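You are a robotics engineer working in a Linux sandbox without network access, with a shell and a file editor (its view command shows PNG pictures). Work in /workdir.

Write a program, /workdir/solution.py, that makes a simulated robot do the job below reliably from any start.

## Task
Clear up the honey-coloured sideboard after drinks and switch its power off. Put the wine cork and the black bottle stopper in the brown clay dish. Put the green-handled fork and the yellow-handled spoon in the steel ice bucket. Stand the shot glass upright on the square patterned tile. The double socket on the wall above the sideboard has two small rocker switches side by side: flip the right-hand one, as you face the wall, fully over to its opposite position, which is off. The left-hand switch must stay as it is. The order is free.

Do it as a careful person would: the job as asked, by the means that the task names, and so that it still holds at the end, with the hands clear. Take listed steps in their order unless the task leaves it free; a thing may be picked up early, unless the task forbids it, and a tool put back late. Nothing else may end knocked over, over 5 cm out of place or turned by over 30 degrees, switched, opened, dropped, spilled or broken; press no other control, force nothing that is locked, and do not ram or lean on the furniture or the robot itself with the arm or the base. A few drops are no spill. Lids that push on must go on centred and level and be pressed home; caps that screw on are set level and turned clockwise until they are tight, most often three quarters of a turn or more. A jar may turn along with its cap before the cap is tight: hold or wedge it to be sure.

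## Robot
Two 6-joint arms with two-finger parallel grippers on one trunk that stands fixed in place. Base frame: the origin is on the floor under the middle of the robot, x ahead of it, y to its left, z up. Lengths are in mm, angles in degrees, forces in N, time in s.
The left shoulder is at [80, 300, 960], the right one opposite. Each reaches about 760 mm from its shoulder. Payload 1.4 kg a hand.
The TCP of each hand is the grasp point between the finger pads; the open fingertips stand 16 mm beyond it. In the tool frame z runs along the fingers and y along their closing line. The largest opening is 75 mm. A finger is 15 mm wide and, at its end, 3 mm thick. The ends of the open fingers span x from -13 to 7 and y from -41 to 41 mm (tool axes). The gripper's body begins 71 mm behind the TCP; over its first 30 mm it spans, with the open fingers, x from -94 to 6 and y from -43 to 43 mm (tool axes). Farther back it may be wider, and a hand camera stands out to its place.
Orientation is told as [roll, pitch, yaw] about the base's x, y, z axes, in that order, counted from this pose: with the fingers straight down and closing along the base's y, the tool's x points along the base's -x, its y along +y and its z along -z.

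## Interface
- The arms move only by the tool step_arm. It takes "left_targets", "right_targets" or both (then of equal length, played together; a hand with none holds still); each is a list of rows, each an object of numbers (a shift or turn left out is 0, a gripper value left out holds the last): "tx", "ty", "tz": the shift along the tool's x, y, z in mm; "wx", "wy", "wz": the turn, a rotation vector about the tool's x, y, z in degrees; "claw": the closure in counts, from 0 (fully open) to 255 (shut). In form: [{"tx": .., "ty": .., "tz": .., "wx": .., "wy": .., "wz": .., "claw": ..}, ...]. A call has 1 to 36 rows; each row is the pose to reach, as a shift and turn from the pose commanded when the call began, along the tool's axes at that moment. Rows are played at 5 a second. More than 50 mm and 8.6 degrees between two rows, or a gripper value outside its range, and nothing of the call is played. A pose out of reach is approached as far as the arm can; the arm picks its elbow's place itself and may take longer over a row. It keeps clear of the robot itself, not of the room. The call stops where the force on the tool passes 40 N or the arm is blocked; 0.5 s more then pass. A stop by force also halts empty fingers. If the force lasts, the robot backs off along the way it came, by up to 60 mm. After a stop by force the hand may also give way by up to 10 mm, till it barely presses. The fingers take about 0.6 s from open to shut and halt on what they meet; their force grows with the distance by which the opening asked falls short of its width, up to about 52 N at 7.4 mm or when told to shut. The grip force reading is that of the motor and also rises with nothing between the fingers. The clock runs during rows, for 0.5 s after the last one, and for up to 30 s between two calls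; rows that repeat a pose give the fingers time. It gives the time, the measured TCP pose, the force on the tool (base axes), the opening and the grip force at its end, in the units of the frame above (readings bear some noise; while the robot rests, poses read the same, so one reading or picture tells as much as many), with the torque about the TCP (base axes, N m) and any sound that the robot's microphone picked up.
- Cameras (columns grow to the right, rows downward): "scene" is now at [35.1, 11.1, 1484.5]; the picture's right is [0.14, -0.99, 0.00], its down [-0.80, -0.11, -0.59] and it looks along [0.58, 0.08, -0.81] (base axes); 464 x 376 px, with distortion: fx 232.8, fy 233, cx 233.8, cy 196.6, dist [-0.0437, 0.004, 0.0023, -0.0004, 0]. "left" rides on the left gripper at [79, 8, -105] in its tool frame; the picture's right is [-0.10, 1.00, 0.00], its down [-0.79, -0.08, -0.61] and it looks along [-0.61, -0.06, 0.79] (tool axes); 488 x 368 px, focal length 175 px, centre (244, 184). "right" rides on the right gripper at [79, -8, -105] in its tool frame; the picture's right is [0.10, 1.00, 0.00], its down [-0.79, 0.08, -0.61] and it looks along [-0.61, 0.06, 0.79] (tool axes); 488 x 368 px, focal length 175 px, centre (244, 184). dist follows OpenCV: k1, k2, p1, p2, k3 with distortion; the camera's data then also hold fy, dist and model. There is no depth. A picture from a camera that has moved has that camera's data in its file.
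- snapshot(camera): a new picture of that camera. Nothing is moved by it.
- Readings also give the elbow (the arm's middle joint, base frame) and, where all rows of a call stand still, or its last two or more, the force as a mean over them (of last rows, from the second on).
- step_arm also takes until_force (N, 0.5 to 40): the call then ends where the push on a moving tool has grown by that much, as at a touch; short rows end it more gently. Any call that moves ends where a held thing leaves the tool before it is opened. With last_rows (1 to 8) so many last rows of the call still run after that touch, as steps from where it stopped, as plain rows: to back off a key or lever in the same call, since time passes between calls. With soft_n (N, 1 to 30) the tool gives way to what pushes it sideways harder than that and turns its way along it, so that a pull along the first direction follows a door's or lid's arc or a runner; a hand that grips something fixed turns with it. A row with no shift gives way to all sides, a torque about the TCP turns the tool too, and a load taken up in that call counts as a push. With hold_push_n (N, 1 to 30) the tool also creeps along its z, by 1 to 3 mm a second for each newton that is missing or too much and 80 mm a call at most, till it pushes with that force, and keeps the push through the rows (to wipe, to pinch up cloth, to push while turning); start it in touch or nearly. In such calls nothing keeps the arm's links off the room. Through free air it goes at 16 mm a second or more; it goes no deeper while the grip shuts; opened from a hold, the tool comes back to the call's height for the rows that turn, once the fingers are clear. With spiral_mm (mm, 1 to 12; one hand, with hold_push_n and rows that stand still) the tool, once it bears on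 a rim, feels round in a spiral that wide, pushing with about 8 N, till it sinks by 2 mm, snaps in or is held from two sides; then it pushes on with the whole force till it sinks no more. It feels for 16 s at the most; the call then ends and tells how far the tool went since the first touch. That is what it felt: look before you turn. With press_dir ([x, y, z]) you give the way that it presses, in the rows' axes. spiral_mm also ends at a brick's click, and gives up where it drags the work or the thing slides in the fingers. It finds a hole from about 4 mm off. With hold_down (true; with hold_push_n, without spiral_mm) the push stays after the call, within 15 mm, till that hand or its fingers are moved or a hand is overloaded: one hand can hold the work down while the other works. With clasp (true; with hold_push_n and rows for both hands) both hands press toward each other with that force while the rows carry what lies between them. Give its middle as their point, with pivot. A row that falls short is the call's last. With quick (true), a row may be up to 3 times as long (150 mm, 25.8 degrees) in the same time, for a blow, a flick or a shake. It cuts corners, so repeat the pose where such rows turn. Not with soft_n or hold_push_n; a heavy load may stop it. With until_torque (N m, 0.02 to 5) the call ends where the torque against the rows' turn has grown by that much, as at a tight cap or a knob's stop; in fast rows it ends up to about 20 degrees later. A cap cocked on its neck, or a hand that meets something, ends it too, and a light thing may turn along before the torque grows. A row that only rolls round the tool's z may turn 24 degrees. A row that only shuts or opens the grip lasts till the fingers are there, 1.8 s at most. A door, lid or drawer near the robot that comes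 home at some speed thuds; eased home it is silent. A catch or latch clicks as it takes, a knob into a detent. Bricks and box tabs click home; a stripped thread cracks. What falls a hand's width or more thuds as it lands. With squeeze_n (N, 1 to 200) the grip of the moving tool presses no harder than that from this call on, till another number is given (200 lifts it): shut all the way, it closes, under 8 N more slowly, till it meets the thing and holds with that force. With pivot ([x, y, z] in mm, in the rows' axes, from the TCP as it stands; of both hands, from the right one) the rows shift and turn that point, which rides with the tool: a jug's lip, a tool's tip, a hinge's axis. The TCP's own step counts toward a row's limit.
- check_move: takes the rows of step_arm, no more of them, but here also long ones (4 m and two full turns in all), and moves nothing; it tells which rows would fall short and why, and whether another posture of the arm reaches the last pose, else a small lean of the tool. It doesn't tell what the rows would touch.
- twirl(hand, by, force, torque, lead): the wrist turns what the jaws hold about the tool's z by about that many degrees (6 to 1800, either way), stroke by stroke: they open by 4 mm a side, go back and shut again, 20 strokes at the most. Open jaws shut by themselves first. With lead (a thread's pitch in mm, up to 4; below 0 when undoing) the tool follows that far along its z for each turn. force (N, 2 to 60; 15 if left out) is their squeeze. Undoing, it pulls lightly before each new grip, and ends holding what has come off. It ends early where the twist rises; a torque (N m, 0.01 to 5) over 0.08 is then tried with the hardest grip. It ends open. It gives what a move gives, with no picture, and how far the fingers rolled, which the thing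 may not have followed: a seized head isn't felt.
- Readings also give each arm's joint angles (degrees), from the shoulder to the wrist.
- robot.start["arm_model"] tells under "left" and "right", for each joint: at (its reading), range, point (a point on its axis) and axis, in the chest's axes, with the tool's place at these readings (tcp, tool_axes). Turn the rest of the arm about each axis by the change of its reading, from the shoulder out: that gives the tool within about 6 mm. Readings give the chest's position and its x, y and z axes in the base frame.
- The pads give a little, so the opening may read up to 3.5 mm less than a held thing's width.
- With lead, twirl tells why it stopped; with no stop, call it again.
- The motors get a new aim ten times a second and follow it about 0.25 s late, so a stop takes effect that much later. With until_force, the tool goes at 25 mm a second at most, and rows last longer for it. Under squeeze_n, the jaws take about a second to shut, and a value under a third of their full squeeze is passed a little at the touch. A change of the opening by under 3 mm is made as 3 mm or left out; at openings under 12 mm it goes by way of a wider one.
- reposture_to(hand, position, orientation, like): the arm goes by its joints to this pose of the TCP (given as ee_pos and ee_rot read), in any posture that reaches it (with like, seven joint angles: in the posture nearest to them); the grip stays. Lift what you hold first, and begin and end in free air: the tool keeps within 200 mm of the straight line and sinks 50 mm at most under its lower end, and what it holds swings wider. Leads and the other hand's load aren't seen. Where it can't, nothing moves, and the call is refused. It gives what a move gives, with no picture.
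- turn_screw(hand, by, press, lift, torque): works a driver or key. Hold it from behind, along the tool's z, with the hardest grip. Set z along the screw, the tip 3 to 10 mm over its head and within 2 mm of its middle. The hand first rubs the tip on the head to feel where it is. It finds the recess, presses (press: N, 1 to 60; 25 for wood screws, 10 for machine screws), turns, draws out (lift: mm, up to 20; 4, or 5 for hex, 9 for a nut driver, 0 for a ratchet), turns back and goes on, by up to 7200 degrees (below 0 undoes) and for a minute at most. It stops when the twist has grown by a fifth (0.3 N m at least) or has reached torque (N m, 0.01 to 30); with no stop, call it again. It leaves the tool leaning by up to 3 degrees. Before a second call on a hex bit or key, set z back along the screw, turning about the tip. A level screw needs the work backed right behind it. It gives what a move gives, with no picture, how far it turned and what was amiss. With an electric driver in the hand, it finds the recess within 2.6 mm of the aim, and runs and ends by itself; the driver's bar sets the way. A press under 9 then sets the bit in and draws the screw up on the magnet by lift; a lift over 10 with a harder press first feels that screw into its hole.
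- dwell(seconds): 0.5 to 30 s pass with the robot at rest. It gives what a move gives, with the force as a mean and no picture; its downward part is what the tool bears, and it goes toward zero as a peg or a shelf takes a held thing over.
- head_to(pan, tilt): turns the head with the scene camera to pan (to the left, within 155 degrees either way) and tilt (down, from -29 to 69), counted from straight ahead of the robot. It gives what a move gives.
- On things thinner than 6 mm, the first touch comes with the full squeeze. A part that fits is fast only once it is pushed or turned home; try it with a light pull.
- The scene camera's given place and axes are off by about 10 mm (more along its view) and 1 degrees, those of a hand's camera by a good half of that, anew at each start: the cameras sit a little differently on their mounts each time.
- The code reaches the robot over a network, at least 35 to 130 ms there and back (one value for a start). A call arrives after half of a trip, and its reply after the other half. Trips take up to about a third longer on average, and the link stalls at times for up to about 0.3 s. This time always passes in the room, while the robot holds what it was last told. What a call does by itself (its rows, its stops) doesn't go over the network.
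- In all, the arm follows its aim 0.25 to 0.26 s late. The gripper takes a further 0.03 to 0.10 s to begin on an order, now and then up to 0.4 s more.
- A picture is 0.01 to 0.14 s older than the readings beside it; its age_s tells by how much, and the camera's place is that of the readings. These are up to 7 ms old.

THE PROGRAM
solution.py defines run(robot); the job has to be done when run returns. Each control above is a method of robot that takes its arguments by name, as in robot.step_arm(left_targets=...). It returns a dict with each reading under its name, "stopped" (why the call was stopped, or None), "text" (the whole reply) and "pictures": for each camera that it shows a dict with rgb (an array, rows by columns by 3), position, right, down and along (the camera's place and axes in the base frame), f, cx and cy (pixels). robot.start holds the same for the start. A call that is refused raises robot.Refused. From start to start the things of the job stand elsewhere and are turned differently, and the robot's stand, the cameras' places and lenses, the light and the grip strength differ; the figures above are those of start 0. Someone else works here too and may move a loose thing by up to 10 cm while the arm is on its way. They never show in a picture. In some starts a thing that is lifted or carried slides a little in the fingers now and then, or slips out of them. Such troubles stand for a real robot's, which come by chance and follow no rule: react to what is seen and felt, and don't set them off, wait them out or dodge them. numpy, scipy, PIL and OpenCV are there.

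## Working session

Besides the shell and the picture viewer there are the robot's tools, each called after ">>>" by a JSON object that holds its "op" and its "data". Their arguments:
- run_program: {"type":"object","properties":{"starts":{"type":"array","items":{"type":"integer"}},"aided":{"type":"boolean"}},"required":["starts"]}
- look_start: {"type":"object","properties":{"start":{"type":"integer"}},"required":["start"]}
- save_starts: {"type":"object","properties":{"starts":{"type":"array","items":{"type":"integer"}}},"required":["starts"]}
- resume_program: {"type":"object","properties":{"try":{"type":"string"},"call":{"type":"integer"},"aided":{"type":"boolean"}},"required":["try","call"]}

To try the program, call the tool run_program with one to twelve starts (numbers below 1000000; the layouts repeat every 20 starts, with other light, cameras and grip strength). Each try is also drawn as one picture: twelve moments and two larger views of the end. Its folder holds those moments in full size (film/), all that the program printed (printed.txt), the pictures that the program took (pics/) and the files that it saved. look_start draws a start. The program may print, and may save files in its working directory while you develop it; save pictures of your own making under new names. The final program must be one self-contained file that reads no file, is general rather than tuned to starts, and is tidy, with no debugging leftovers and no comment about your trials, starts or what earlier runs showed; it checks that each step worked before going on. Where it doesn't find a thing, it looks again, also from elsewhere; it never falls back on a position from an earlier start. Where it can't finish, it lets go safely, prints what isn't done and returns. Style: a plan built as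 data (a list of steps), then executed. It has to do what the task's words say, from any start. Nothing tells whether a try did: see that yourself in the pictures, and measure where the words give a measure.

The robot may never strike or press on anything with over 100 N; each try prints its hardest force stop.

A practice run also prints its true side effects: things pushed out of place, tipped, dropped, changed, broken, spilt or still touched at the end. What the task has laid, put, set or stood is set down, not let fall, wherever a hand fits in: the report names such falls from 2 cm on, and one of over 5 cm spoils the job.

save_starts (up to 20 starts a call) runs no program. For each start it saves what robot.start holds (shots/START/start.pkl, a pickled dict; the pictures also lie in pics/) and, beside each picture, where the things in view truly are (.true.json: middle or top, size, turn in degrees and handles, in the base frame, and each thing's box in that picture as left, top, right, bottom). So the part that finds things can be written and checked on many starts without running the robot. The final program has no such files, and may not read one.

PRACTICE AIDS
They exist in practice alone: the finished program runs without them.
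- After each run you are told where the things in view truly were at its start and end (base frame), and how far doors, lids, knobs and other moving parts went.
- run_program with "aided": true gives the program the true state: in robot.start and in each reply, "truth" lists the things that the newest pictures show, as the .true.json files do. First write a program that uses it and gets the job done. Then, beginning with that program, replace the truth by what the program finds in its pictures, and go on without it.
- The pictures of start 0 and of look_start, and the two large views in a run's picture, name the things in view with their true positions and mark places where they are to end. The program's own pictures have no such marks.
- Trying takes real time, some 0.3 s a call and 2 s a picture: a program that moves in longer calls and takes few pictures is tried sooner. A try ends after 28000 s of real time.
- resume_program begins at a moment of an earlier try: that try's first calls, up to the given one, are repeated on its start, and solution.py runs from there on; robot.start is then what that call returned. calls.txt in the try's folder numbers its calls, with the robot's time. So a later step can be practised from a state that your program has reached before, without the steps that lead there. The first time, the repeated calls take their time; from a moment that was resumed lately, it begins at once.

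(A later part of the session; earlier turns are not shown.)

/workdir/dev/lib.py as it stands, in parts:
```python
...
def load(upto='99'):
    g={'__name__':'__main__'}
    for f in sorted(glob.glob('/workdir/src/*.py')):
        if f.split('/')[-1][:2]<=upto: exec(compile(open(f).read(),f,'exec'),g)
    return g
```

```bash
cd /workdir/runs && for d in 027_*; do echo "== $d: $(ls $d | tr '\n' ' ')"; cat $d/printed.txt; done; echo; head -5 027_start1001/calls.txt; grep -n -i "stop\|force" 027_start1001/calls.txt | head -20; wc -l 027_start1001/calls.txt
```

```text
== 027_start1000: calls.txt film.png printed.txt solution.py 
== 027_start1001: calls.txt film.png printed.txt solution.py 
Setback: the right arm stopped: stopped in row 3 (right hand): the force on the tool passed its limit at 40 N (the readings are from after the stop); the commanded pose is now the measured one
== 027_start1002: calls.txt film.png printed.txt solution.py 
Setback: the left arm stopped: stopped in row 6 (left hand): the held thing left the tool; the commanded pose is now the measured one
Setback: the right arm stopped: stopped in row 10 (right hand): the held thing left the tool; the commanded pose is now the measured one
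== 027_start1003: calls.txt film.png printed.txt solution.py 
== 027_start1004: calls.txt film.png printed.txt solution.py 
Setback: the fork has moved
== 027_start1005: calls.txt film.png printed.txt solution.py 
== 027_start1006: calls.txt film.png printed.txt solution.py 
Setback: the right arm stopped: stopped in row 6 (right hand): the held thing left the tool; the commanded pose is now the measured one
== 027_start1007: calls.txt film.png printed.txt solution.py 
== 027_start1008: calls.txt film.png printed.txt solution.py 
== 027_start1009: calls.txt film.png printed.txt solution.py 
Setback: the left arm stopped: stopped in row 6 (left hand): the held thing left the tool; the commanded pose is now the measured one
Setback: the left arm stopped: stopped in row 6 (left hand): the held thing left the tool; the commanded pose is now the measured one

1 4.6 s step_arm
2 9.2 s step_arm
3 10.4 s head_to
4 10.5 s snapshot
5 11.8 s head_to
234 027_start1001/calls.txt
```

```bash
cd /workdir && sed -n 1,40p solution.py && echo ... && tail -90 solution.py
```

```text
"""Clear the sideboard and switch off the right-hand socket switch.

The green mat is the reference for everything: the head camera and both arms are calibrated on its edges.
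Things are found with the head camera, measured again with a hand camera just before they are touched, and
each step is checked by sight and by the grip. Lengths are in mm, angles in degrees.
"""
import copy
from dataclasses import dataclass, replace

import cv2
import numpy as np
from scipy import ndimage
from scipy.optimize import least_squares
from scipy.spatial import cKDTree
from scipy.spatial.transform import Rotation

TOP = 763.0                              # height of the mat's surface
MAT_DEPTH, MAT_LENGTH = 348.0, 1190.0
UP = np.array([0.0, 0.0, 1.0])
FINGERS_DOWN = np.diag([-1.0, 1.0, -1.0])
FULL_OPEN = 75.0
MAT_COLOUR = np.array([168.0, 176.0, 155.0])   # every picture is balanced so that the mat has this colour


class Setback(Exception):
    """A step did not work out; it may be tried again after a fresh look."""


# ---------------------------------------------------------------- geometry

def turn(vector):
    return Rotation.from_rotvec(vector, degrees=True).as_matrix()


def turn_vector(matrix):
    return Rotation.from_matrix(matrix).as_rotvec(degrees=True)


def about(axis, angles):
    """Rotation matrices about the x, y or z axis (0, 1, 2)."""
...

    HEIGHTS = (6.5, 9, 4.5)            # where to press, counted from the rocker's pivot
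    MOST_FORCE = 34.0

    def __str__(self):
        return 'flip the right-hand switch'

    def is_done(self, job):
        return job.signs_of_flip >= 2

    def carry_out(self, job):
        job.search_socket()
        inward = job.mat.inward

        def plan(arm, height):
            return plan_press(arm, job.socket + job.mat.frame[:3, :3] @ RIGHT_ROCKER + height * UP, inward, job.space())

        def look_from(distance, height):
            cost, tool = plan(arm, height)
            if not np.isfinite(cost):
                raise Setback('the switch is out of reach')
            aimed_at = job.socket
            job.travel(arm, shifted(tool, -distance * inward), 0)
            return job.look_at_socket(arm), shifted(tool, job.socket - aimed_at)

        arm = min(job.ready_arms, key=lambda arm: plan(arm, 0)[0])
        halves = [look_from(distance, 0)[0] for distance in (HOVER + 20, HOVER - 10, 35)]
        if not job.signs_of_flip:
            job.raised_half = np.median(halves)
        for height in self.HEIGHTS:
            tool = look_from(30, height * job.raised_half)[1]
            job.signs_of_flip += self.press(arm, tool, inward)
            arm.glide(shifted(tool, -35 * inward))
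            job.signs_of_flip += job.look_at_socket(arm) != job.raised_half
            if self.is_done(job):
                return
        raise Setback('the switch does not flip')

    def press(self, arm, tool, inward):
        arm.settle(shifted(tool, -14 * inward), 1.5)
        gap = next((gap for gap in (2, 4, 6, 9) if arm.reaches(shifted(tool, -gap * inward))), 12)
        arm.glide(shifted(tool, -(gap + 1) * inward), GENTLE / 3)
        way = np.subtract(*arm.linkage.joints(shifted(tool, -np.c_[[gap, gap + 3]] * inward)))
        way /= max(1, np.abs(way).max() / 1.2)
        for _ in range(22):
            if arm.clicked or -arm.force @ inward > self.MOST_FORCE or arm.aim[2] + way[2] < 0:
                break
            if not succeeds(arm.play, [arm.aim + way * part for part in (0.5, 1, 1, 1)]):
                break
        return arm.clicked


PLAN = [FindSideboard(), Calibrate(0), Calibrate(1), Put(FORK, BUCKET), Put(SPOON, BUCKET), Put(STOPPER, DISH),
        Put(CORK, DISH), Put(GLASS, TILE), SwitchOff()]
ROUNDS, TRIES = 3, 3


def succeeds(action, *arguments):
    try:
        action(*arguments)
    except Setback as setback:
        print(f'Setback: {setback}')
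        return False
    return True


def attempt(job, step):
    """Tries the step, then leaves the hands empty and clear and takes a fresh look at everything."""
    went_well = succeeds(step.carry_out, job)
    for remedy in (job.recover, job.recover, job.let_go):
        if job.mat is None or ((went_well or succeeds(remedy)) and succeeds(job.survey)):
            return
        went_well = False


def can_start(job, step):
    if isinstance(step, FindSideboard):
        return True
    return job.mat is not None if isinstance(step, Calibrate) else bool(job.ready_arms)


def run(robot):
    job = Job(robot)
    for step in PLAN * ROUNDS:
        for _ in range(TRIES):
            if can_start(job, step) and not step.is_done(job):
                attempt(job, step)
    for step in PLAN:
        if not step.is_done(job):
            print(f'Not done: {step}')
```

>>> {"op": "run_program", "data": {"starts": [1010,1011,1012,1013,1014,1015,1016,1017,1018,1019], "aided": false}}

```text
start 1010: the program ran to its end; ended at 453 s after 236 calls; force stops 0; side effects: none; picture: runs/028_start1010/film.png
truly, at the start (base frame, mm): wine cork middle [474.0, -6.0, 774.0], turned 93.0 degrees; clay cazuela middle [690.0, -50.0, 780.0], turned 0.0 degrees; bottle stopper middle [579.0, 7.0, 783.0], turned 109.0 degrees; tapas fork middle [510.0, 90.0, 767.0], turned 90.0 degrees; ice bucket middle [677.0, 137.0, 822.0], turned 53.0 degrees; coffee spoon middle [530.0, 180.0, 767.0], turned 90.0 degrees; shot glass middle [530.0, 270.0, 791.0], turned 0.0 degrees; tile coaster middle [650.0, 320.0, 767.0], turned 0.0 degrees; green table protector middle [576.0, 485.0, 761.0], turned 0.0 degrees; bar drawer middle [558.0, 280.0, 623.0], slid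 to 0.0 (shut 0.0, open 291.0); picnic drawer middle [558.0, -130.0, 623.0], slid to 0.0 (shut 0.0, open 291.0); red painted cup middle [695.0, 610.0, 813.0], turned 0.0 degrees
truly, at the end (base frame, mm): wine cork middle [703.0, -34.0, 780.0], turned 44.0 degrees; clay cazuela middle [690.0, -50.0, 780.0], turned 0.0 degrees; bottle stopper middle [672.0, -70.0, 789.0], turned 101.0 degrees; tapas fork middle [696.0, 127.0, 830.0], turned 179.0 degrees; ice bucket middle [677.0, 137.0, 822.0], turned 53.0 degrees; coffee spoon middle [685.0, 143.0, 820.0], turned 178.0 degrees; shot glass middle [650.0, 322.0, 799.0], turned 15.0 degrees; tile coaster middle [650.0, 320.0, 767.0], turned 0.0 degrees
truly, parts that move: bar drawer slides from 0 (shut) to 291 (open) mm: 0 at the start, 0 to 0 on the way, 0 at the end; picnic drawer slides from 0 (shut) to 291 (open) mm: 0 at the start, 0 to 0 on the way, 0 at the end; fourth socket switch turns from -7 (shut) to 7 (open) degrees: 7 at the start, -7 to 7 on the way, -7 at the end; third socket switch turns from -7 (shut) to 7 (open) degrees: -7 at the start, -7 to -7 on the way, -7 at the end; picnic cupboard bolt slides from 0 (shut) to 24 (open) mm: 0 at the start, 0 to 0 on the way, 0 at the end; bar cupboard bolt slides from 0 (shut) to 24 (open) mm: 0 at the start, 0 to 0 on the way, 0 at the end; cutlery drawer slides from 0 (shut) to 291 (open) mm: 0 at the start, 0 to 0 on the way, 0 at the end

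start 1011: the program ran to its end; ended at 494 s after 250 calls; force stops 0; side effects: none; picture: runs/028_start1011/film.png
truly, at the start (base frame, mm): wine cork middle [518.0, -170.0, 774.0], turned -57.0 degrees; clay cazuela middle [622.0, -167.0, 780.0], turned -92.0 degrees; bottle stopper middle [461.0, -142.0, 783.0], turned -126.0 degrees; tapas fork middle [409.0, -36.0, 767.0], turned 67.0 degrees; ice bucket middle [631.0, 62.0, 822.0], turned -174.0 degrees; coffee spoon middle [480.0, 49.0, 767.0], turned 90.0 degrees; shot glass middle [421.0, 257.0, 791.0], turned 70.0 degrees; tile coaster middle [534.0, 261.0, 767.0], turned 26.0 degrees; green table protector middle [526.0, 354.0, 761.0], turned 0.0 degrees; bar drawer middle [508.0, 380.0, 623.0], slid to 0.0 (shut 0.0, open 291.0); red painted cup middle [645.0, 479.0, 813.0], turned 0.0 degrees; citronella candle middle [428.0, 624.0, 816.0], turned 0.0 degrees; ceramic globe lantern middle [575.0, 584.0, 868.0], turned 0.0 degrees; picnic drawer middle [508.0, -30.0, 623.0], slid to 0.0 (shut 0.0, open 291.0)
truly, at the end (base frame, mm): wine cork middle [618.0, -193.0, 780.0], turned 30.0 degrees; clay cazuela middle [622.0, -167.0, 780.0], turned -91.0 degrees; bottle stopper middle [619.0, -142.0, 789.0], turned -141.0 degrees; tapas fork middle [643.0, 64.0, 828.0], turned 171.0 degrees; ice bucket middle [629.0, 59.0, 822.0], turned -173.0 degrees; coffee spoon middle [638.0, 46.0, 828.0], turned -171.0 degrees; shot glass middle [532.0, 262.0, 799.0], turned 70.0 degrees; tile coaster middle [534.0, 261.0, 767.0], turned 26.0 degrees; citronella candle middle [428.0, 624.0, 816.0], turned 0.0 degrees; ceramic globe lantern middle [575.0, 584.0, 868.0], turned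 0.0 degrees
truly, parts that move: bar drawer slides from 0 (shut) to 291 (open) mm: 0 at the start, 0 to 0 on the way, 0 at the end; picnic drawer slides from 0 (shut) to 291 (open) mm: 0 at the start, 0 to 0 on the way, 0 at the end; fourth socket switch turns from -7 (shut) to 7 (open) degrees: 7 at the start, -7 to 7 on the way, -7 at the end; third socket switch turns from -7 (shut) to 7 (open) degrees: -7 at the start, -7 to -7 on the way, -7 at the end; picnic cupboard bolt slides from 0 (shut) to 24 (open) mm: 0 at the start, 0 to 0 on the way, 0 at the end; bar cupboard bolt slides from 0 (shut) to 24 (open) mm: 0 at the start, 0 to 0 on the way, 0 at the end

start 1012: the program ran to its end; ended at 508 s after 253 calls; force stops 0; side effects: none; picture: runs/028_start1012/film.png
truly, at the start (base frame, mm): wine cork middle [431.0, -185.0, 774.0], turned -17.0 degrees; clay cazuela middle [590.0, -180.0, 780.0], turned 0.0 degrees; bottle stopper middle [365.0, -213.0, 783.0], turned -23.0 degrees; tapas fork middle [373.0, -82.0, 767.0], turned -77.0 degrees; ice bucket middle [570.0, 1.0, 822.0], turned -111.0 degrees; coffee spoon middle [447.0, 10.0, 767.0], turned 93.0 degrees; shot glass middle [564.0, 165.0, 791.0], turned -59.0 degrees; tile coaster middle [454.0, 243.0, 767.0], turned 168.0 degrees; third socket switch middle [729.0, -235.0, 1067.0], turned to -7.0 degrees (shut -7.0, open 7.0); green table protector middle [476.0, 355.0, 761.0], turned 0.0 degrees; bar drawer middle [458.0, 330.0, 623.0], slid to 0.0 (shut 0.0, open 291.0); red painted cup middle [595.0, 480.0, 813.0], turned 0.0 degrees; ceramic globe lantern middle [525.0, 585.0, 868.0], turned 0.0 degrees; citronella candle middle [378.0, 625.0, 816.0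], turned 0.0 degrees; picnic drawer middle [458.0, -80.0, 623.0], slid to 0.0 (shut 0.0, open 291.0)
truly, at the end (base frame, mm): wine cork middle [588.0, -210.0, 780.0], turned 59.0 degrees; clay cazuela middle [590.0, -180.0, 780.0], turned 0.0 degrees; bottle stopper middle [586.0, -157.0, 789.0], turned -7.0 degrees; tapas fork middle [576.0, 5.0, 824.0], turned -147.0 degrees; ice bucket middle [570.0, 1.0, 822.0], turned -111.0 degrees; coffee spoon middle [600.0, 4.0, 833.0], turned -140.0 degrees; shot glass middle [449.0, 245.0, 799.0], turned -74.0 degrees; tile coaster middle [454.0, 243.0, 767.0], turned 168.0 degrees; fourth socket switch middle [729.0, -265.0, 1067.0], turned to -7.0 degrees (shut -7.0, open 7.0); third socket switch middle [729.0, -235.0, 1067.0], turned to -7.0 degrees (shut -7.0, open 7.0); citronella candle middle [378.0, 625.0, 816.0], turned 0.0 degrees; ceramic globe lantern middle [525.0, 585.0, 868.0], turned 0.0 degrees; copper wine rack middle [505.0, 772.0, 945.0], turned 18.0 degrees; reserva wine bottle middle [482.0, 765.0, 1039.0], turned 19.0 degrees
truly, parts that move: third socket switch turns from -7 (shut) to 7 (open) degrees: -7 at the start, -7 to -7 on the way, -7 at the end; bar drawer slides from 0 (shut) to 291 (open) mm: 0 at the start, 0 to 0 on the way, 0 at the end; picnic drawer slides from 0 (shut) to 291 (open) mm: 0 at the start, 0 to 0 on the way, 0 at the end; fourth socket switch turns from -7 (shut) to 7 (open) degrees: 7 at the start, -7 to 7 on the way, -7 at the end; picnic cupboard bolt slides from 0 (shut) to 24 (open) mm: 0 at the start, 0 to 0 on the way, 0 at the end

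start 1013: the program ran to its end; ended at 440 s after 223 calls; force stops 0; side effects: none; picture: runs/028_start1013/film.png
truly, at the start (base frame, mm): wine cork middle [450.0, -168.0, 774.0], turned 0.0 degrees; clay cazuela middle [587.0, -125.0, 780.0], turned -3.0 degrees; bottle stopper middle [475.0, -56.0, 783.0], turned -36.0 degrees; tapas fork middle [365.0, -52.0, 767.0], turned -108.0 degrees; ice bucket middle [552.0, 87.0, 822.0], turned 9.0 degrees; coffee spoon middle [430.0, 102.0, 767.0], turned 90.0 degrees; shot glass middle [408.0, 226.0, 791.0], turned -29.0 degrees; tile coaster middle [571.0, 249.0, 767.0], turned -140.0 degrees; fourth socket switch middle [729.0, -165.0, 1067.0], turned to 7.0 degrees (shut -7.0, open 7.0); third socket switch middle [729.0, -135.0, 1067.0], turned to -7.0 degrees (shut -7.0, open 7.0); green table protector middle [476.0, 407.0, 761.0], turned 0.0 degrees; bar drawer middle [458.0, 430.0, 623.0], slid to 0.0 (shut 0.0, open 291.0); red painted cup middle [595.0, 532.0, 813.0], turned 0.0 degrees; ceramic globe lantern middle [525.0, 637.0, 868.0], turned 0.0 degrees; picnic drawer middle [458.0, 20.0, 623.0], slid to 0.0 (shut 0.0, open 291.0)
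truly, at the end (base frame, mm): wine cork middle [587.0, -151.0, 780.0], turned 60.0 degrees; clay cazuela middle [587.0, -125.0, 780.0], turned -3.0 degrees; bottle stopper middle [587.0, -100.0, 789.0], turned -37.0 degrees; tapas fork middle [572.0, 108.0, 833.0], turned -139.0 degrees; ice bucket middle [552.0, 87.0, 822.0], turned 9.0 degrees; coffee spoon middle [575.0, 84.0, 826.0], turned -147.0 degrees; shot glass middle [568.0, 249.0, 799.0], turned -15.0 degrees; tile coaster middle [571.0, 249.0, 767.0], turned -140.0 degrees; fourth socket switch middle [729.0, -165.0, 1067.0], turned to -7.0 degrees (shut -7.0, open 7.0); third socket switch middle [729.0, -135.0, 1067.0], turned to -7.0 degrees (shut -7.0, open 7.0); citronella candle middle [378.0, 677.0, 816.0], turned 0.0 degrees; ceramic globe lantern middle [525.0, 637.0, 868.0], turned 0.0 degrees; green table protector middle [476.0, 407.0, 761.0], turned 0.0 degrees
truly, parts that move: fourth socket switch turns from -7 (shut) to 7 (open) degrees: 7 at the start, -7 to 7 on the way, -7 at the end; third socket switch turns from -7 (shut) to 7 (open) degrees: -7 at the start, -7 to -7 on the way, -7 at the end; bar drawer slides from 0 (shut) to 291 (open) mm: 0 at the start, 0 to 0 on the way, 0 at the end; picnic drawer slides from 0 (shut) to 291 (open) mm: 0 at the start, 0 to 0 on the way, 0 at the end; picnic cupboard bolt slides from 0 (shut) to 24 (open) mm: 0 at the start, 0 to 0 on the way, 0 at the end; bar cupboard bolt slides from 0 (shut) to 24 (open) mm: 0 at the start, 0 to 0 on the way, 0 at the end

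start 1014: the program ran to its end; ended at 480 s after 251 calls; force stops 0; side effects: none; picture: runs/028_start1014/film.png
truly, at the start (base frame, mm): wine cork middle [500.0, -220.0, 774.0], turned 0.0 degrees; clay cazuela middle [640.0, -180.0, 780.0], turned 0.0 degrees; bottle stopper middle [500.0, -130.0, 783.0], turned 0.0 degrees; tapas fork middle [460.0, -40.0, 767.0], turned 90.0 degrees; ice bucket middle [620.0, 20.0, 822.0], turned 0.0 degrees; coffee spoon middle [480.0, 50.0, 767.0], turned 90.0 degrees; shot glass middle [480.0, 140.0, 791.0], turned 0.0 degrees; tile coaster middle [600.0, 190.0, 767.0], turned 0.0 degrees; fourth socket switch middle [779.0, -315.0, 1067.0], turned to 7.0 degrees (shut -7.0, open 7.0); third socket switch middle [779.0, -285.0, 1067.0], turned to -7.0 degrees (shut -7.0, open 7.0); green table protector middle [526.0, 355.0, 761.0], turned 0.0 degrees; bar drawer middle [508.0, 280.0, 623.0], slid to 0.0 (shut 0.0, open 291.0); red painted cup middle [645.0, 480.0, 813.0], turned 0.0 degrees; picnic drawer middle [508.0, -130.0, 623.0], slid to 0.0 (shut 0.0, open 291.0); citronella candle middle [428.0, 625.0, 816.0], turned 0.0 degrees; ceramic globe lantern middle [575.0, 585.0, 868.0], turned 0.0 degrees
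truly, at the end (base frame, mm): wine cork middle [636.0, -155.0, 780.0], turned 0.0 degrees; clay cazuela middle [640.0, -180.0, 780.0], turned 0.0 degrees; bottle stopper middle [640.0, -205.0, 789.0], turned -31.0 degrees; tapas fork middle [628.0, 25.0, 824.0], turned 168.0 degrees; ice bucket middle [620.0, 20.0, 822.0], turned 0.0 degrees; coffee spoon middle [635.0, 1.0, 827.0], turned 177.0 degrees; shot glass middle [598.0, 192.0, 799.0], turned 15.0 degrees; tile coaster middle [600.0, 190.0, 767.0], turned 0.0 degrees; fourth socket switch middle [779.0, -315.0, 1067.0], turned to -7.0 degrees (shut -7.0, open 7.0); third socket switch middle [779.0, -285.0, 1067.0], turned to -7.0 degrees (shut -7.0, open 7.0); citronella candle middle [428.0, 625.0, 816.0], turned 0.0 degrees; ceramic globe lantern middle [575.0, 585.0, 868.0], turned 0.0 degrees
truly, parts that move: fourth socket switch turns from -7 (shut) to 7 (open) degrees: 7 at the start, -7 to 7 on the way, -7 at the end; third socket switch turns from -7 (shut) to 7 (open) degrees: -7 at the start, -7 to -7 on the way, -7 at the end; bar drawer slides from 0 (shut) to 291 (open) mm: 0 at the start, 0 to 0 on the way, 0 at the end; picnic drawer slides from 0 (shut) to 291 (open) mm: 0 at the start, 0 to 0 on the way, 0 at the end; picnic cupboard bolt slides from 0 (shut) to 24 (open) mm: 0 at the start, 0 to 0 on the way, 0 at the end; bar cupboard bolt slides from 0 (shut) to 24 (open) mm: 0 at the start, 0 to 0 on the way, 0 at the end

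start 1015: the program ran to its end; ended at 443 s after 229 calls; force stops 0; side effects: none; picture: runs/028_start1015/film.png
truly, at the start (base frame, mm): wine cork middle [450.0, -324.0, 774.0], turned 0.0 degrees; clay cazuela middle [590.0, -284.0, 780.0], turned 0.0 degrees; bottle stopper middle [463.0, -202.0, 783.0], turned 45.0 degrees; tapas fork middle [422.0, -77.0, 767.0], turned -80.0 degrees; ice bucket middle [553.0, -98.0, 822.0], turned 4.0 degrees; coffee spoon middle [370.0, -143.0, 767.0], turned 88.0 degrees; shot glass middle [499.0, 17.0, 791.0], turned 14.0 degrees; tile coaster middle [465.0, 134.0, 767.0], turned -15.0 degrees; fourth socket switch middle [729.0, -265.0, 1067.0], turned to 7.0 degrees (shut -7.0, open 7.0); third socket switch middle [729.0, -235.0, 1067.0], turned to -7.0 degrees (shut -7.0, open 7.0); green table protector middle [476.0, 251.0, 761.0], turned 0.0 degrees; ceramic globe lantern middle [525.0, 481.0, 868.0], turned 0.0 degrees; red painted cup middle [595.0, 376.0, 813.0], turned 0.0 degrees; citronella candle middle [378.0, 521.0, 816.0], turned 0.0 degrees; bar drawer middle [458.0, 330.0, 623.0], slid to 0.0 (shut 0.0, open 291.0); picnic drawer middle [458.0, -80.0, 623.0], slid to 0.0 (shut 0.0, open 291.0)
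truly, at the end (base frame, mm): wine cork middle [586.0, -313.0, 780.0], turned 59.0 degrees; clay cazuela middle [590.0, -284.0, 780.0], turned 0.0 degrees; bottle stopper middle [589.0, -257.0, 789.0], turned 30.0 degrees; tapas fork middle [570.0, -99.0, 828.0], turned -167.0 degrees; ice bucket middle [553.0, -98.0, 822.0], turned 4.0 degrees; coffee spoon middle [568.0, -78.0, 827.0], turned 179.0 degrees; shot glass middle [465.0, 133.0, 799.0], turned 59.0 degrees; tile coaster middle [465.0, 134.0, 767.0], turned -15.0 degrees; fourth socket switch middle [729.0, -265.0, 1067.0], turned to -7.0 degrees (shut -7.0, open 7.0); third socket switch middle [729.0, -235.0, 1067.0], turned to -7.0 degrees (shut -7.0, open 7.0); citronella candle middle [378.0, 521.0, 816.0], turned 0.0 degrees; copper wine rack middle [505.0, 668.0, 945.0], turned 18.0 degrees; ceramic globe lantern middle [525.0, 481.0, 868.0], turned 0.0 degrees; crianza wine bottle middle [482.0, 661.0, 949.0], turned 21.0 degrees; garnacha wine bottle middle [482.0, 661.0, 859.0], turned 21.0 degrees
truly, parts that move: fourth socket switch turns from -7 (shut) to 7 (open) degrees: 7 at the start, -7 to 7 on the way, -7 at the end; third socket switch turns from -7 (shut) to 7 (open) degrees: -7 at the start, -7 to -7 on the way, -7 at the end; bar drawer slides from 0 (shut) to 291 (open) mm: 0 at the start, 0 to 0 on the way, 0 at the end; picnic drawer slides from 0 (shut) to 291 (open) mm: 0 at the start, 0 to 0 on the way, 0 at the end
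Setback: the fork has moved

start 1016: the program ran to its end; ended at 406 s after 225 calls; force stops 0; side effects: none; picture: runs/028_start1016/film.png
truly, at the start (base frame, mm): wine cork middle [513.0, -175.0, 774.0], turned 123.0 degrees; clay cazuela middle [640.0, -236.0, 780.0], turned 0.0 degrees; bottle stopper middle [424.0, -250.0, 783.0], turned -64.0 degrees; tapas fork middle [460.0, -96.0, 767.0], turned 90.0 degrees; ice bucket middle [605.0, -45.0, 822.0], turned -118.0 degrees; coffee spoon middle [480.0, -6.0, 767.0], turned 90.0 degrees; shot glass middle [470.0, 110.0, 791.0], turned 74.0 degrees; tile coaster middle [512.0, 207.0, 767.0], turned 102.0 degrees; fourth socket switch middle [779.0, -315.0, 1067.0], turned to 7.0 degrees (shut -7.0, open 7.0); third socket switch middle [779.0, -285.0, 1067.0], turned to -7.0 degrees (shut -7.0, open 7.0); green table protector middle [526.0, 299.0, 761.0], turned 0.0 degrees; citronella candle middle [428.0, 569.0, 816.0], turned 0.0 degrees; bar drawer middle [508.0, 280.0, 623.0], slid to 0.0 (shut 0.0, open 291.0); red painted cup middle [645.0, 424.0, 813.0], turned 0.0 degrees; ceramic globe lantern middle [575.0, 529.0, 868.0], turned 0.0 degrees; picnic drawer middle [508.0, -130.0, 623.0], slid to 0.0 (shut 0.0, open 291.0)
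truly, at the end (base frame, mm): wine cork middle [618.0, -255.0, 780.0], turned -165.0 degrees; clay cazuela middle [640.0, -236.0, 780.0], turned 0.0 degrees; bottle stopper middle [649.0, -210.0, 789.0], turned -63.0 degrees; tapas fork middle [631.0, -32.0, 833.0], turned -160.0 degrees; ice bucket middle [605.0, -45.0, 822.0], turned -118.0 degrees; coffee spoon middle [629.0, -54.0, 827.0], turned -159.0 degrees; shot glass middle [510.0, 207.0, 799.0], turned 90.0 degrees; tile coaster middle [512.0, 207.0, 767.0], turned 102.0 degrees; fourth socket switch middle [779.0, -315.0, 1067.0], turned to -7.0 degrees (shut -7.0, open 7.0); third socket switch middle [779.0, -285.0, 1067.0], turned to -7.0 degrees (shut -7.0, open 7.0); citronella candle middle [428.0, 569.0, 816.0], turned 0.0 degrees; ceramic globe lantern middle [575.0, 529.0, 868.0], turned 0.0 degrees
truly, parts that move: fourth socket switch turns from -7 (shut) to 7 (open) degrees: 7 at the start, -7 to 7 on the way, -7 at the end; third socket switch turns from -7 (shut) to 7 (open) degrees: -7 at the start, -7 to -7 on the way, -7 at the end; bar drawer slides from 0 (shut) to 291 (open) mm: 0 at the start, 0 to 0 on the way, 0 at the end; picnic drawer slides from 0 (shut) to 291 (open) mm: 0 at the start, 0 to 0 on the way, 0 at the end; picnic cupboard bolt slides from 0 (shut) to 24 (open) mm: 0 at the start, 0 to 0 on the way, 0 at the end; bar cupboard bolt slides from 0 (shut) to 24 (open) mm: 0 at the start, 0 to 0 on the way, 0 at the end

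start 1017: the program ran to its end; ended at 504 s after 250 calls; force stops 0; side effects: none; picture: runs/028_start1017/film.png
truly, at the start (base frame, mm): wine cork middle [482.0, -54.0, 774.0], turned -127.0 degrees; clay cazuela middle [590.0, -75.0, 780.0], turned 0.0 degrees; bottle stopper middle [384.0, -112.0, 783.0], turned 141.0 degrees; tapas fork middle [396.0, 111.0, 767.0], turned -111.0 degrees; ice bucket middle [567.0, 92.0, 822.0], turned -95.0 degrees; coffee spoon middle [463.0, 120.0, 767.0], turned -86.0 degrees; shot glass middle [430.0, 245.0, 791.0], turned 0.0 degrees; tile coaster middle [550.0, 295.0, 767.0], turned 0.0 degrees; fourth socket switch middle [729.0, -365.0, 1067.0], turned to 7.0 degrees (shut -7.0, open 7.0); third socket switch middle [729.0, -335.0, 1067.0], turned to -7.0 degrees (shut -7.0, open 7.0); green table protector middle [476.0, 460.0, 761.0], turned 0.0 degrees; bar drawer middle [458.0, 230.0, 623.0], slid to 0.0 (shut 0.0, open 291.0); picnic drawer middle [458.0, -180.0, 623.0], slid to 0.0 (shut 0.0, open 291.0); red painted cup middle [595.0, 585.0, 813.0], turned 0.0 degrees; ceramic globe lantern middle [525.0, 690.0, 868.0], turned 0.0 degrees; cutlery drawer middle [458.0, 640.0, 623.0], slid to 0.0 (shut 0.0, open 291.0)
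truly, at the end (base frame, mm): wine cork middle [586.0, -103.0, 780.0], turned -150.0 degrees; clay cazuela middle [590.0, -75.0, 780.0], turned 0.0 degrees; bottle stopper middle [593.0, -48.0, 789.0], turned 141.0 degrees; tapas fork middle [583.0, 84.0, 830.0], turned 156.0 degrees; ice bucket middle [566.0, 93.0, 822.0], turned -94.0 degrees; coffee spoon middle [578.0, 101.0, 822.0], turned 159.0 degrees; shot glass middle [549.0, 297.0, 799.0], turned 30.0 degrees; tile coaster middle [550.0, 295.0, 767.0], turned 0.0 degrees; fourth socket switch middle [729.0, -365.0, 1067.0], turned to -7.0 degrees (shut -7.0, open 7.0); third socket switch middle [729.0, -335.0, 1067.0], turned to -7.0 degrees (shut -7.0, open 7.0); citronella candle middle [378.0, 730.0, 816.0], turned 0.0 degrees; green table protector middle [476.0, 460.0, 761.0], turned 0.0 degrees; ceramic globe lantern middle [525.0, 690.0, 868.0], turned 0.0 degrees
truly, parts that move: fourth socket switch turns from -7 (shut) to 7 (open) degrees: 7 at the start, -7 to 7 on the way, -7 at the end; third socket switch turns from -7 (shut) to 7 (open) degrees: -7 at the start, -7 to -7 on the way, -7 at the end; bar drawer slides from 0 (shut) to 291 (open) mm: 0 at the start, 0 to 0 on the way, 0 at the end; picnic drawer slides from 0 (shut) to 291 (open) mm: 0 at the start, 0 to 0 on the way, 0 at the end; cutlery drawer slides from 0 (shut) to 291 (open) mm: 0 at the start, 0 to 0 on the way, 0 at the end; bar cupboard bolt slides from 0 (shut) to 24 (open) mm: 0 at the start, 0 to 0 on the way, 0 at the end; picnic cupboard bolt slides from 0 (shut) to 24 (open) mm: 0 at the start, 0 to 0 on the way, 0 at the end

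start 1018: the program ran to its end; ended at 418 s after 224 calls; force stops 0; side effects: none; picture: runs/028_start1018/film.png
truly, at the start (base frame, mm): wine cork middle [450.0, -203.0, 774.0], turned 0.0 degrees; clay cazuela middle [590.0, -163.0, 780.0], turned 0.0 degrees; bottle stopper middle [462.0, -55.0, 783.0], turned -7.0 degrees; tapas fork middle [358.0, -17.0, 767.0], turned -100.0 degrees; ice bucket middle [585.0, 0.0, 822.0], turned 90.0 degrees; coffee spoon middle [465.0, 53.0, 767.0], turned 68.0 degrees; shot glass middle [406.0, 305.0, 791.0], turned 14.0 degrees; tile coaster middle [513.0, 233.0, 767.0], turned 123.0 degrees; fourth socket switch middle [729.0, -115.0, 1067.0], turned to 7.0 degrees (shut -7.0, open 7.0); third socket switch middle [729.0, -85.0, 1067.0], turned to -7.0 degrees (shut -7.0, open 7.0); green table protector middle [476.0, 372.0, 761.0], turned 0.0 degrees; red painted cup middle [595.0, 497.0, 813.0], turned 0.0 degrees; bar drawer middle [458.0, 480.0, 623.0], slid to 0.0 (shut 0.0, open 291.0); ceramic globe lantern middle [525.0, 602.0, 868.0], turned 0.0 degrees; citronella candle middle [378.0, 642.0, 816.0], turned 0.0 degrees; picnic drawer middle [458.0, 70.0, 623.0], slid to 0.0 (shut 0.0, open 291.0)
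truly, at the end (base frame, mm): wine cork middle [590.0, -190.0, 780.0], turned 59.0 degrees; clay cazuela middle [590.0, -163.0, 780.0], turned 0.0 degrees; bottle stopper middle [592.0, -135.0, 789.0], turned -7.0 degrees; tapas fork middle [608.0, 8.0, 832.0], turned -162.0 degrees; ice bucket middle [585.0, 0.0, 822.0], turned 90.0 degrees; coffee spoon middle [591.0, -6.0, 819.0], turned 171.0 degrees; shot glass middle [511.0, 232.0, 799.0], turned -1.0 degrees; tile coaster middle [513.0, 233.0, 767.0], turned 123.0 degrees; fourth socket switch middle [729.0, -115.0, 1067.0], turned to -7.0 degrees (shut -7.0, open 7.0); third socket switch middle [729.0, -85.0, 1067.0], turned to -7.0 degrees (shut -7.0, open 7.0); citronella candle middle [378.0, 642.0, 816.0], turned 0.0 degrees; ceramic globe lantern middle [525.0, 602.0, 868.0], turned 0.0 degrees; copper wine rack middle [505.0, 789.0, 945.0], turned 18.0 degrees; reserva wine bottle middle [482.0, 782.0, 1039.0], turned 19.0 degrees
truly, parts that move: fourth socket switch turns from -7 (shut) to 7 (open) degrees: 7 at the start, -7 to 7 on the way, -7 at the end; third socket switch turns from -7 (shut) to 7 (open) degrees: -7 at the start, -7 to -7 on the way, -7 at the end; bar drawer slides from 0 (shut) to 291 (open) mm: 0 at the start, 0 to 0 on the way, 0 at the end; picnic drawer slides from 0 (shut) to 291 (open) mm: 0 at the start, 0 to 0 on the way, 0 at the end; picnic cupboard bolt slides from 0 (shut) to 24 (open) mm: 0 at the start, 0 to 0 on the way, 0 at the end

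start 1019: the program ran to its end; ended at 549 s after 273 calls; force stops 0; side effects: none; picture: runs/028_start1019/film.png
truly, at the start (base frame, mm): wine cork middle [524.0, -160.0, 774.0], turned -151.0 degrees; clay cazuela middle [655.0, -130.0, 780.0], turned 0.0 degrees; bottle stopper middle [514.0, 2.0, 783.0], turned -2.0 degrees; tapas fork middle [464.0, -75.0, 767.0], turned 83.0 degrees; ice bucket middle [642.0, 56.0, 822.0], turned 64.0 degrees; coffee spoon middle [495.0, 100.0, 767.0], turned 90.0 degrees; shot glass middle [502.0, 250.0, 791.0], turned 172.0 degrees; tile coaster middle [598.0, 228.0, 767.0], turned -107.0 degrees; fourth socket switch middle [829.0, -265.0, 1067.0], turned to 7.0 degrees (shut -7.0, open 7.0); third socket switch middle [829.0, -235.0, 1067.0], turned to -7.0 degrees (shut -7.0, open 7.0); green table protector middle [541.0, 405.0, 761.0], turned 0.0 degrees; bar drawer middle [558.0, 330.0, 623.0], slid to 0.0 (shut 0.0, open 291.0); red painted cup middle [660.0, 530.0, 813.0], turned 0.0 degrees; picnic drawer middle [558.0, -80.0, 623.0], slid to 0.0 (shut 0.0, open 291.0); ceramic globe lantern middle [590.0, 635.0, 868.0], turned 0.0 degrees
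truly, at the end (base frame, mm): wine cork middle [654.0, -104.0, 780.0], turned 178.0 degrees; clay cazuela middle [655.0, -130.0, 780.0], turned 0.0 degrees; bottle stopper middle [655.0, -155.0, 789.0], turned -17.0 degrees; ice bucket middle [642.0, 56.0, 822.0], turned 64.0 degrees; coffee spoon middle [665.0, 35.0, 830.0], turned 136.0 degrees; shot glass middle [597.0, 228.0, 799.0], turned 174.0 degrees; tile coaster middle [598.0, 228.0, 767.0], turned -107.0 degrees; fourth socket switch middle [829.0, -265.0, 1067.0], turned to -7.0 degrees (shut -7.0, open 7.0); third socket switch middle [829.0, -235.0, 1067.0], turned to -7.0 degrees (shut -7.0, open 7.0); citronella candle middle [443.0, 675.0, 816.0], turned 0.0 degrees
truly, parts that move: fourth socket switch turns from -7 (shut) to 7 (open) degrees: 7 at the start, -7 to 7 on the way, -7 at the end; third socket switch turns from -7 (shut) to 7 (open) degrees: -7 at the start, -7 to -7 on the way, -7 at the end; bar drawer slides from 0 (shut) to 291 (open) mm: 0 at the start, 0 to 0 on the way, 0 at the end; picnic drawer slides from 0 (shut) to 291 (open) mm: 0 at the start, 0 to 0 on the way, 0 at the end; picnic cupboard bolt slides from 0 (shut) to 24 (open) mm: 0 at the start, 0 to 0 on the way, 0 at the end; bar cupboard bolt slides from 0 (shut) to 24 (open) mm: 0 at the start, 0 to 0 on the way, 0 at the end
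Setback: the right arm stopped: stopped in row 5 (right hand): the held thing left the tool; the commanded pose is now the measured one
Setback: the fingers missed the spoon
```

```bash
cd /workdir
ls runs/028_start1019 runs/028_start1019/film; ls runs/028_start1019/pics | grep png | tr '\n' ' '
```

```text
runs/028_start1019:
calls.txt
film
film.png
pics
printed.txt
solution.py

runs/028_start1019/film:
00_0s.png
01_19s.png
02_49s.png
03_84s.png
04_134s.png
05_186s.png
06_223s.png
07_313s.png
08_391s.png
09_485s.png
10_514s.png
11_549s.png
000_left.png 000_right.png 000_scene.png 005_scene.png 007_scene.png 008_scene.png 009_scene.png 012_left.png 014_left.png 017_left.png 019_left.png 022_left.png 024_left.png 027_left.png 029_left.png 032_scene.png 035_right.png 037_right.png 040_right.png 042_right.png 045_right.png 047_right.png 050_right.png 052_right.png 056_scene.png 060_left.png 066_right.png 072_right.png 087_scene.png 090_right.png 095_right.png 106_scene.png 125_right.png 129_scene.png 133_left.png 141_left.png 153_scene.png 156_left.png 162_left.png 171_scene.png 191_left.png 195_scene.png 198_right.png 204_right.png 210_right.png 223_right.png 226_scene.png 228_right.png 232_right.png 239_right.png 252_right.png 256_scene.png 258_left.png 264_left.png 273_left.png 286_left.png 289_scene.png 292_right.png 294_right.png 296_right.png 298_right.png 307_right.png 310_scene.png 
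```

View /workdir/runs/028_start1019/film.png

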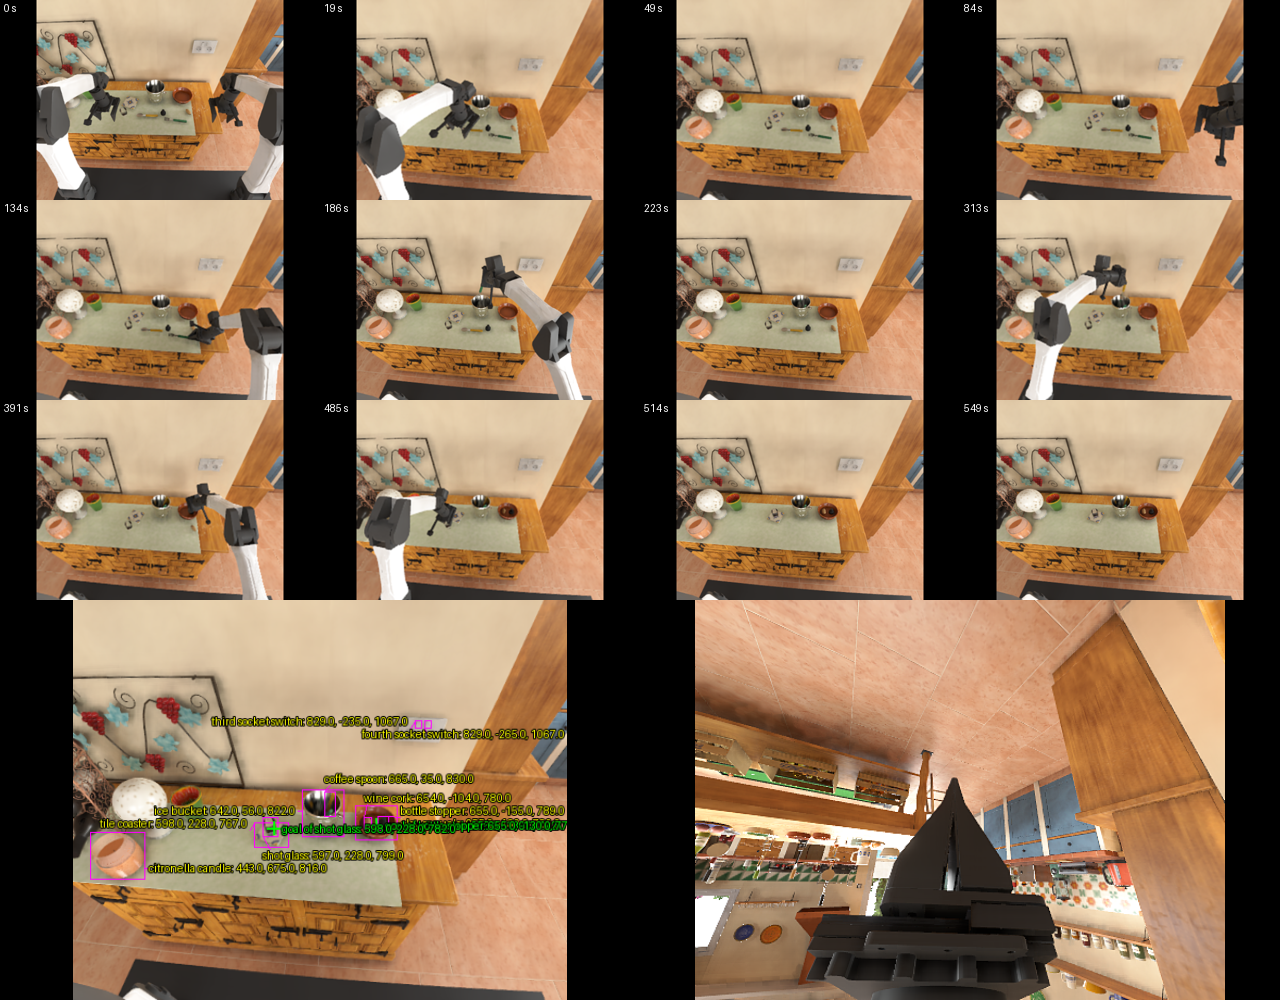

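```bash
cd /workdir && python3 - <<'EOF'
import cv2, json, numpy as np
d='runs/028_start1019/pics/'
def crop(name, P, half, size=400):
    im=cv2.imread(d+name+'.png'); j=json.load(open(d+name+'.json'))
    pos=np.array(j['position']); v=np.array(P)-pos
    f=j.get('f', j.get('fx'))
    z=v@np.array(j['along']); u=j['cx']+f*(v@np.array(j['right']))/z; w=j['cy']+f*(v@np.array(j['down']))/z
    h=max(20,half*f/z)
    M=np.array([[size/(2*h),0,-(u-h)*size/(2*h)],[0,size/(2*h),-(w-h)*size/(2*h)]])
    o=cv2.warpAffine(im,M,(size,size),flags=cv2.INTER_CUBIC)
    cv2.putText(o,name,(5,18),0,0.6,(255,255,255),2)
    return o
B=[642,56,860]
ims=[crop(n,B,h) for n,h in [('125_right',100),('191_left',100),('286_left',130),('106_scene',100),('129_scene',100),('310_scene',100)]]
cv2.imwrite('view/c8_1019.png',np.vstack([np.hstack(ims[:3]),np.hstack(ims[3:])]))
EOF
```

```text
(no output)
```

View /workdir/view/c8_1019.png

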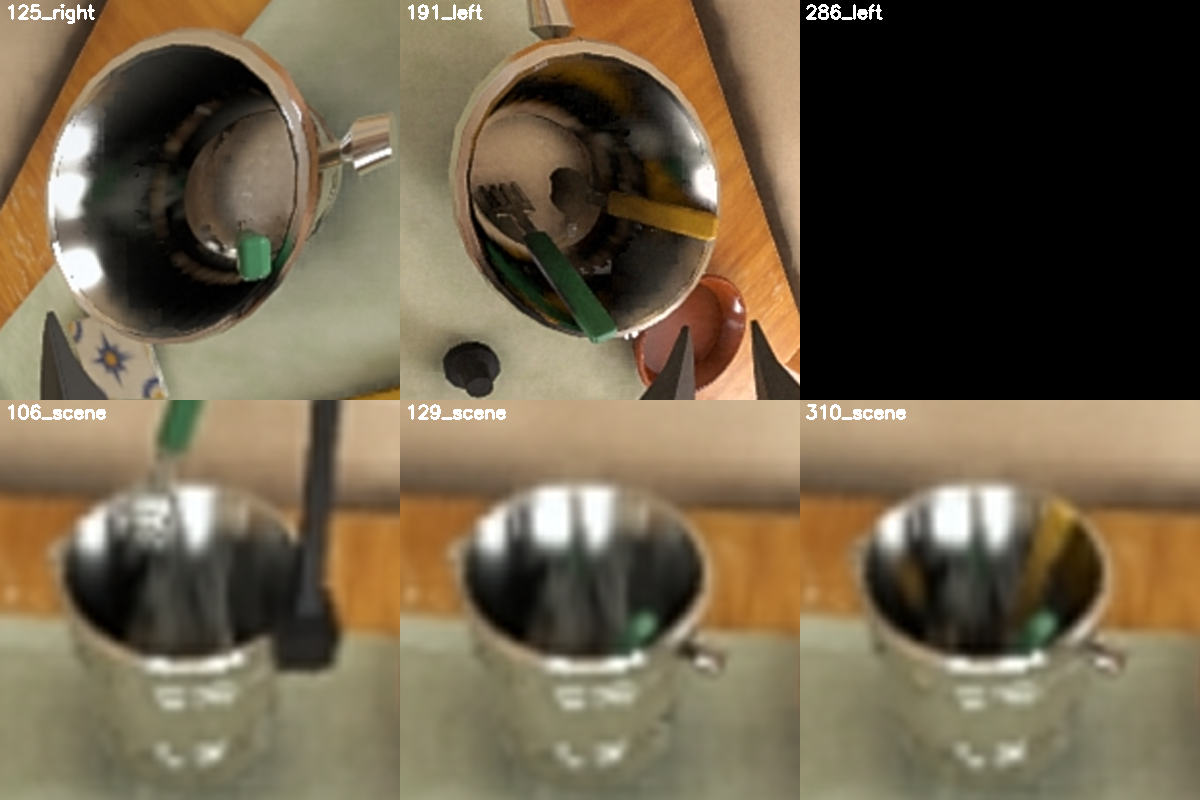

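```bash
cd /workdir && python3 - <<'EOF'
import cv2, json, glob, numpy as np
C={1010:(660,135),1011:(590,50),1012:(530,35),1013:(570,60),1014:(620,5),1015:(530,-75),1016:(580,-15),1017:(570,110),1018:(555,35),1019:(630,50)}
out=[]
for s,(x,y) in C.items():
    p=sorted(glob.glob(f'runs/028_start{s}/pics/*_scene.png'))[-1]
    im=cv2.imread(p); j=json.load(open(p[:-4]+'.json'))
    v=np.array([x,y,800])-np.array(j['position']); f=j.get('f', j.get('fx'))
    z=v@np.array(j['along']); u=j['cx']+f*(v@np.array(j['right']))/z; w=j['cy']+f*(v@np.array(j['down']))/z
    k=4.2
    o=cv2.warpAffine(im,np.array([[k,0,350-k*u],[0,k,140-k*w]]),(700,280),flags=cv2.INTER_CUBIC)
    cv2.putText(o,str(s),(5,20),0,0.7,(0,0,0),2); out.append(o)
cv2.imwrite('view/c8_ends.png',np.vstack([np.hstack(out[i:i+2]) for i in range(0,10,2)]))
EOF
grep -H . runs/028_*/printed.txt; cmp solution.py runs/028_start1019/solution.py && echo "same file"
```

```text
runs/028_start1015/printed.txt:Setback: the fork has moved
runs/028_start1019/printed.txt:Setback: the right arm stopped: stopped in row 5 (right hand): the held thing left the tool; the commanded pose is now the measured one
runs/028_start1019/printed.txt:Setback: the fingers missed the spoon
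same file
```

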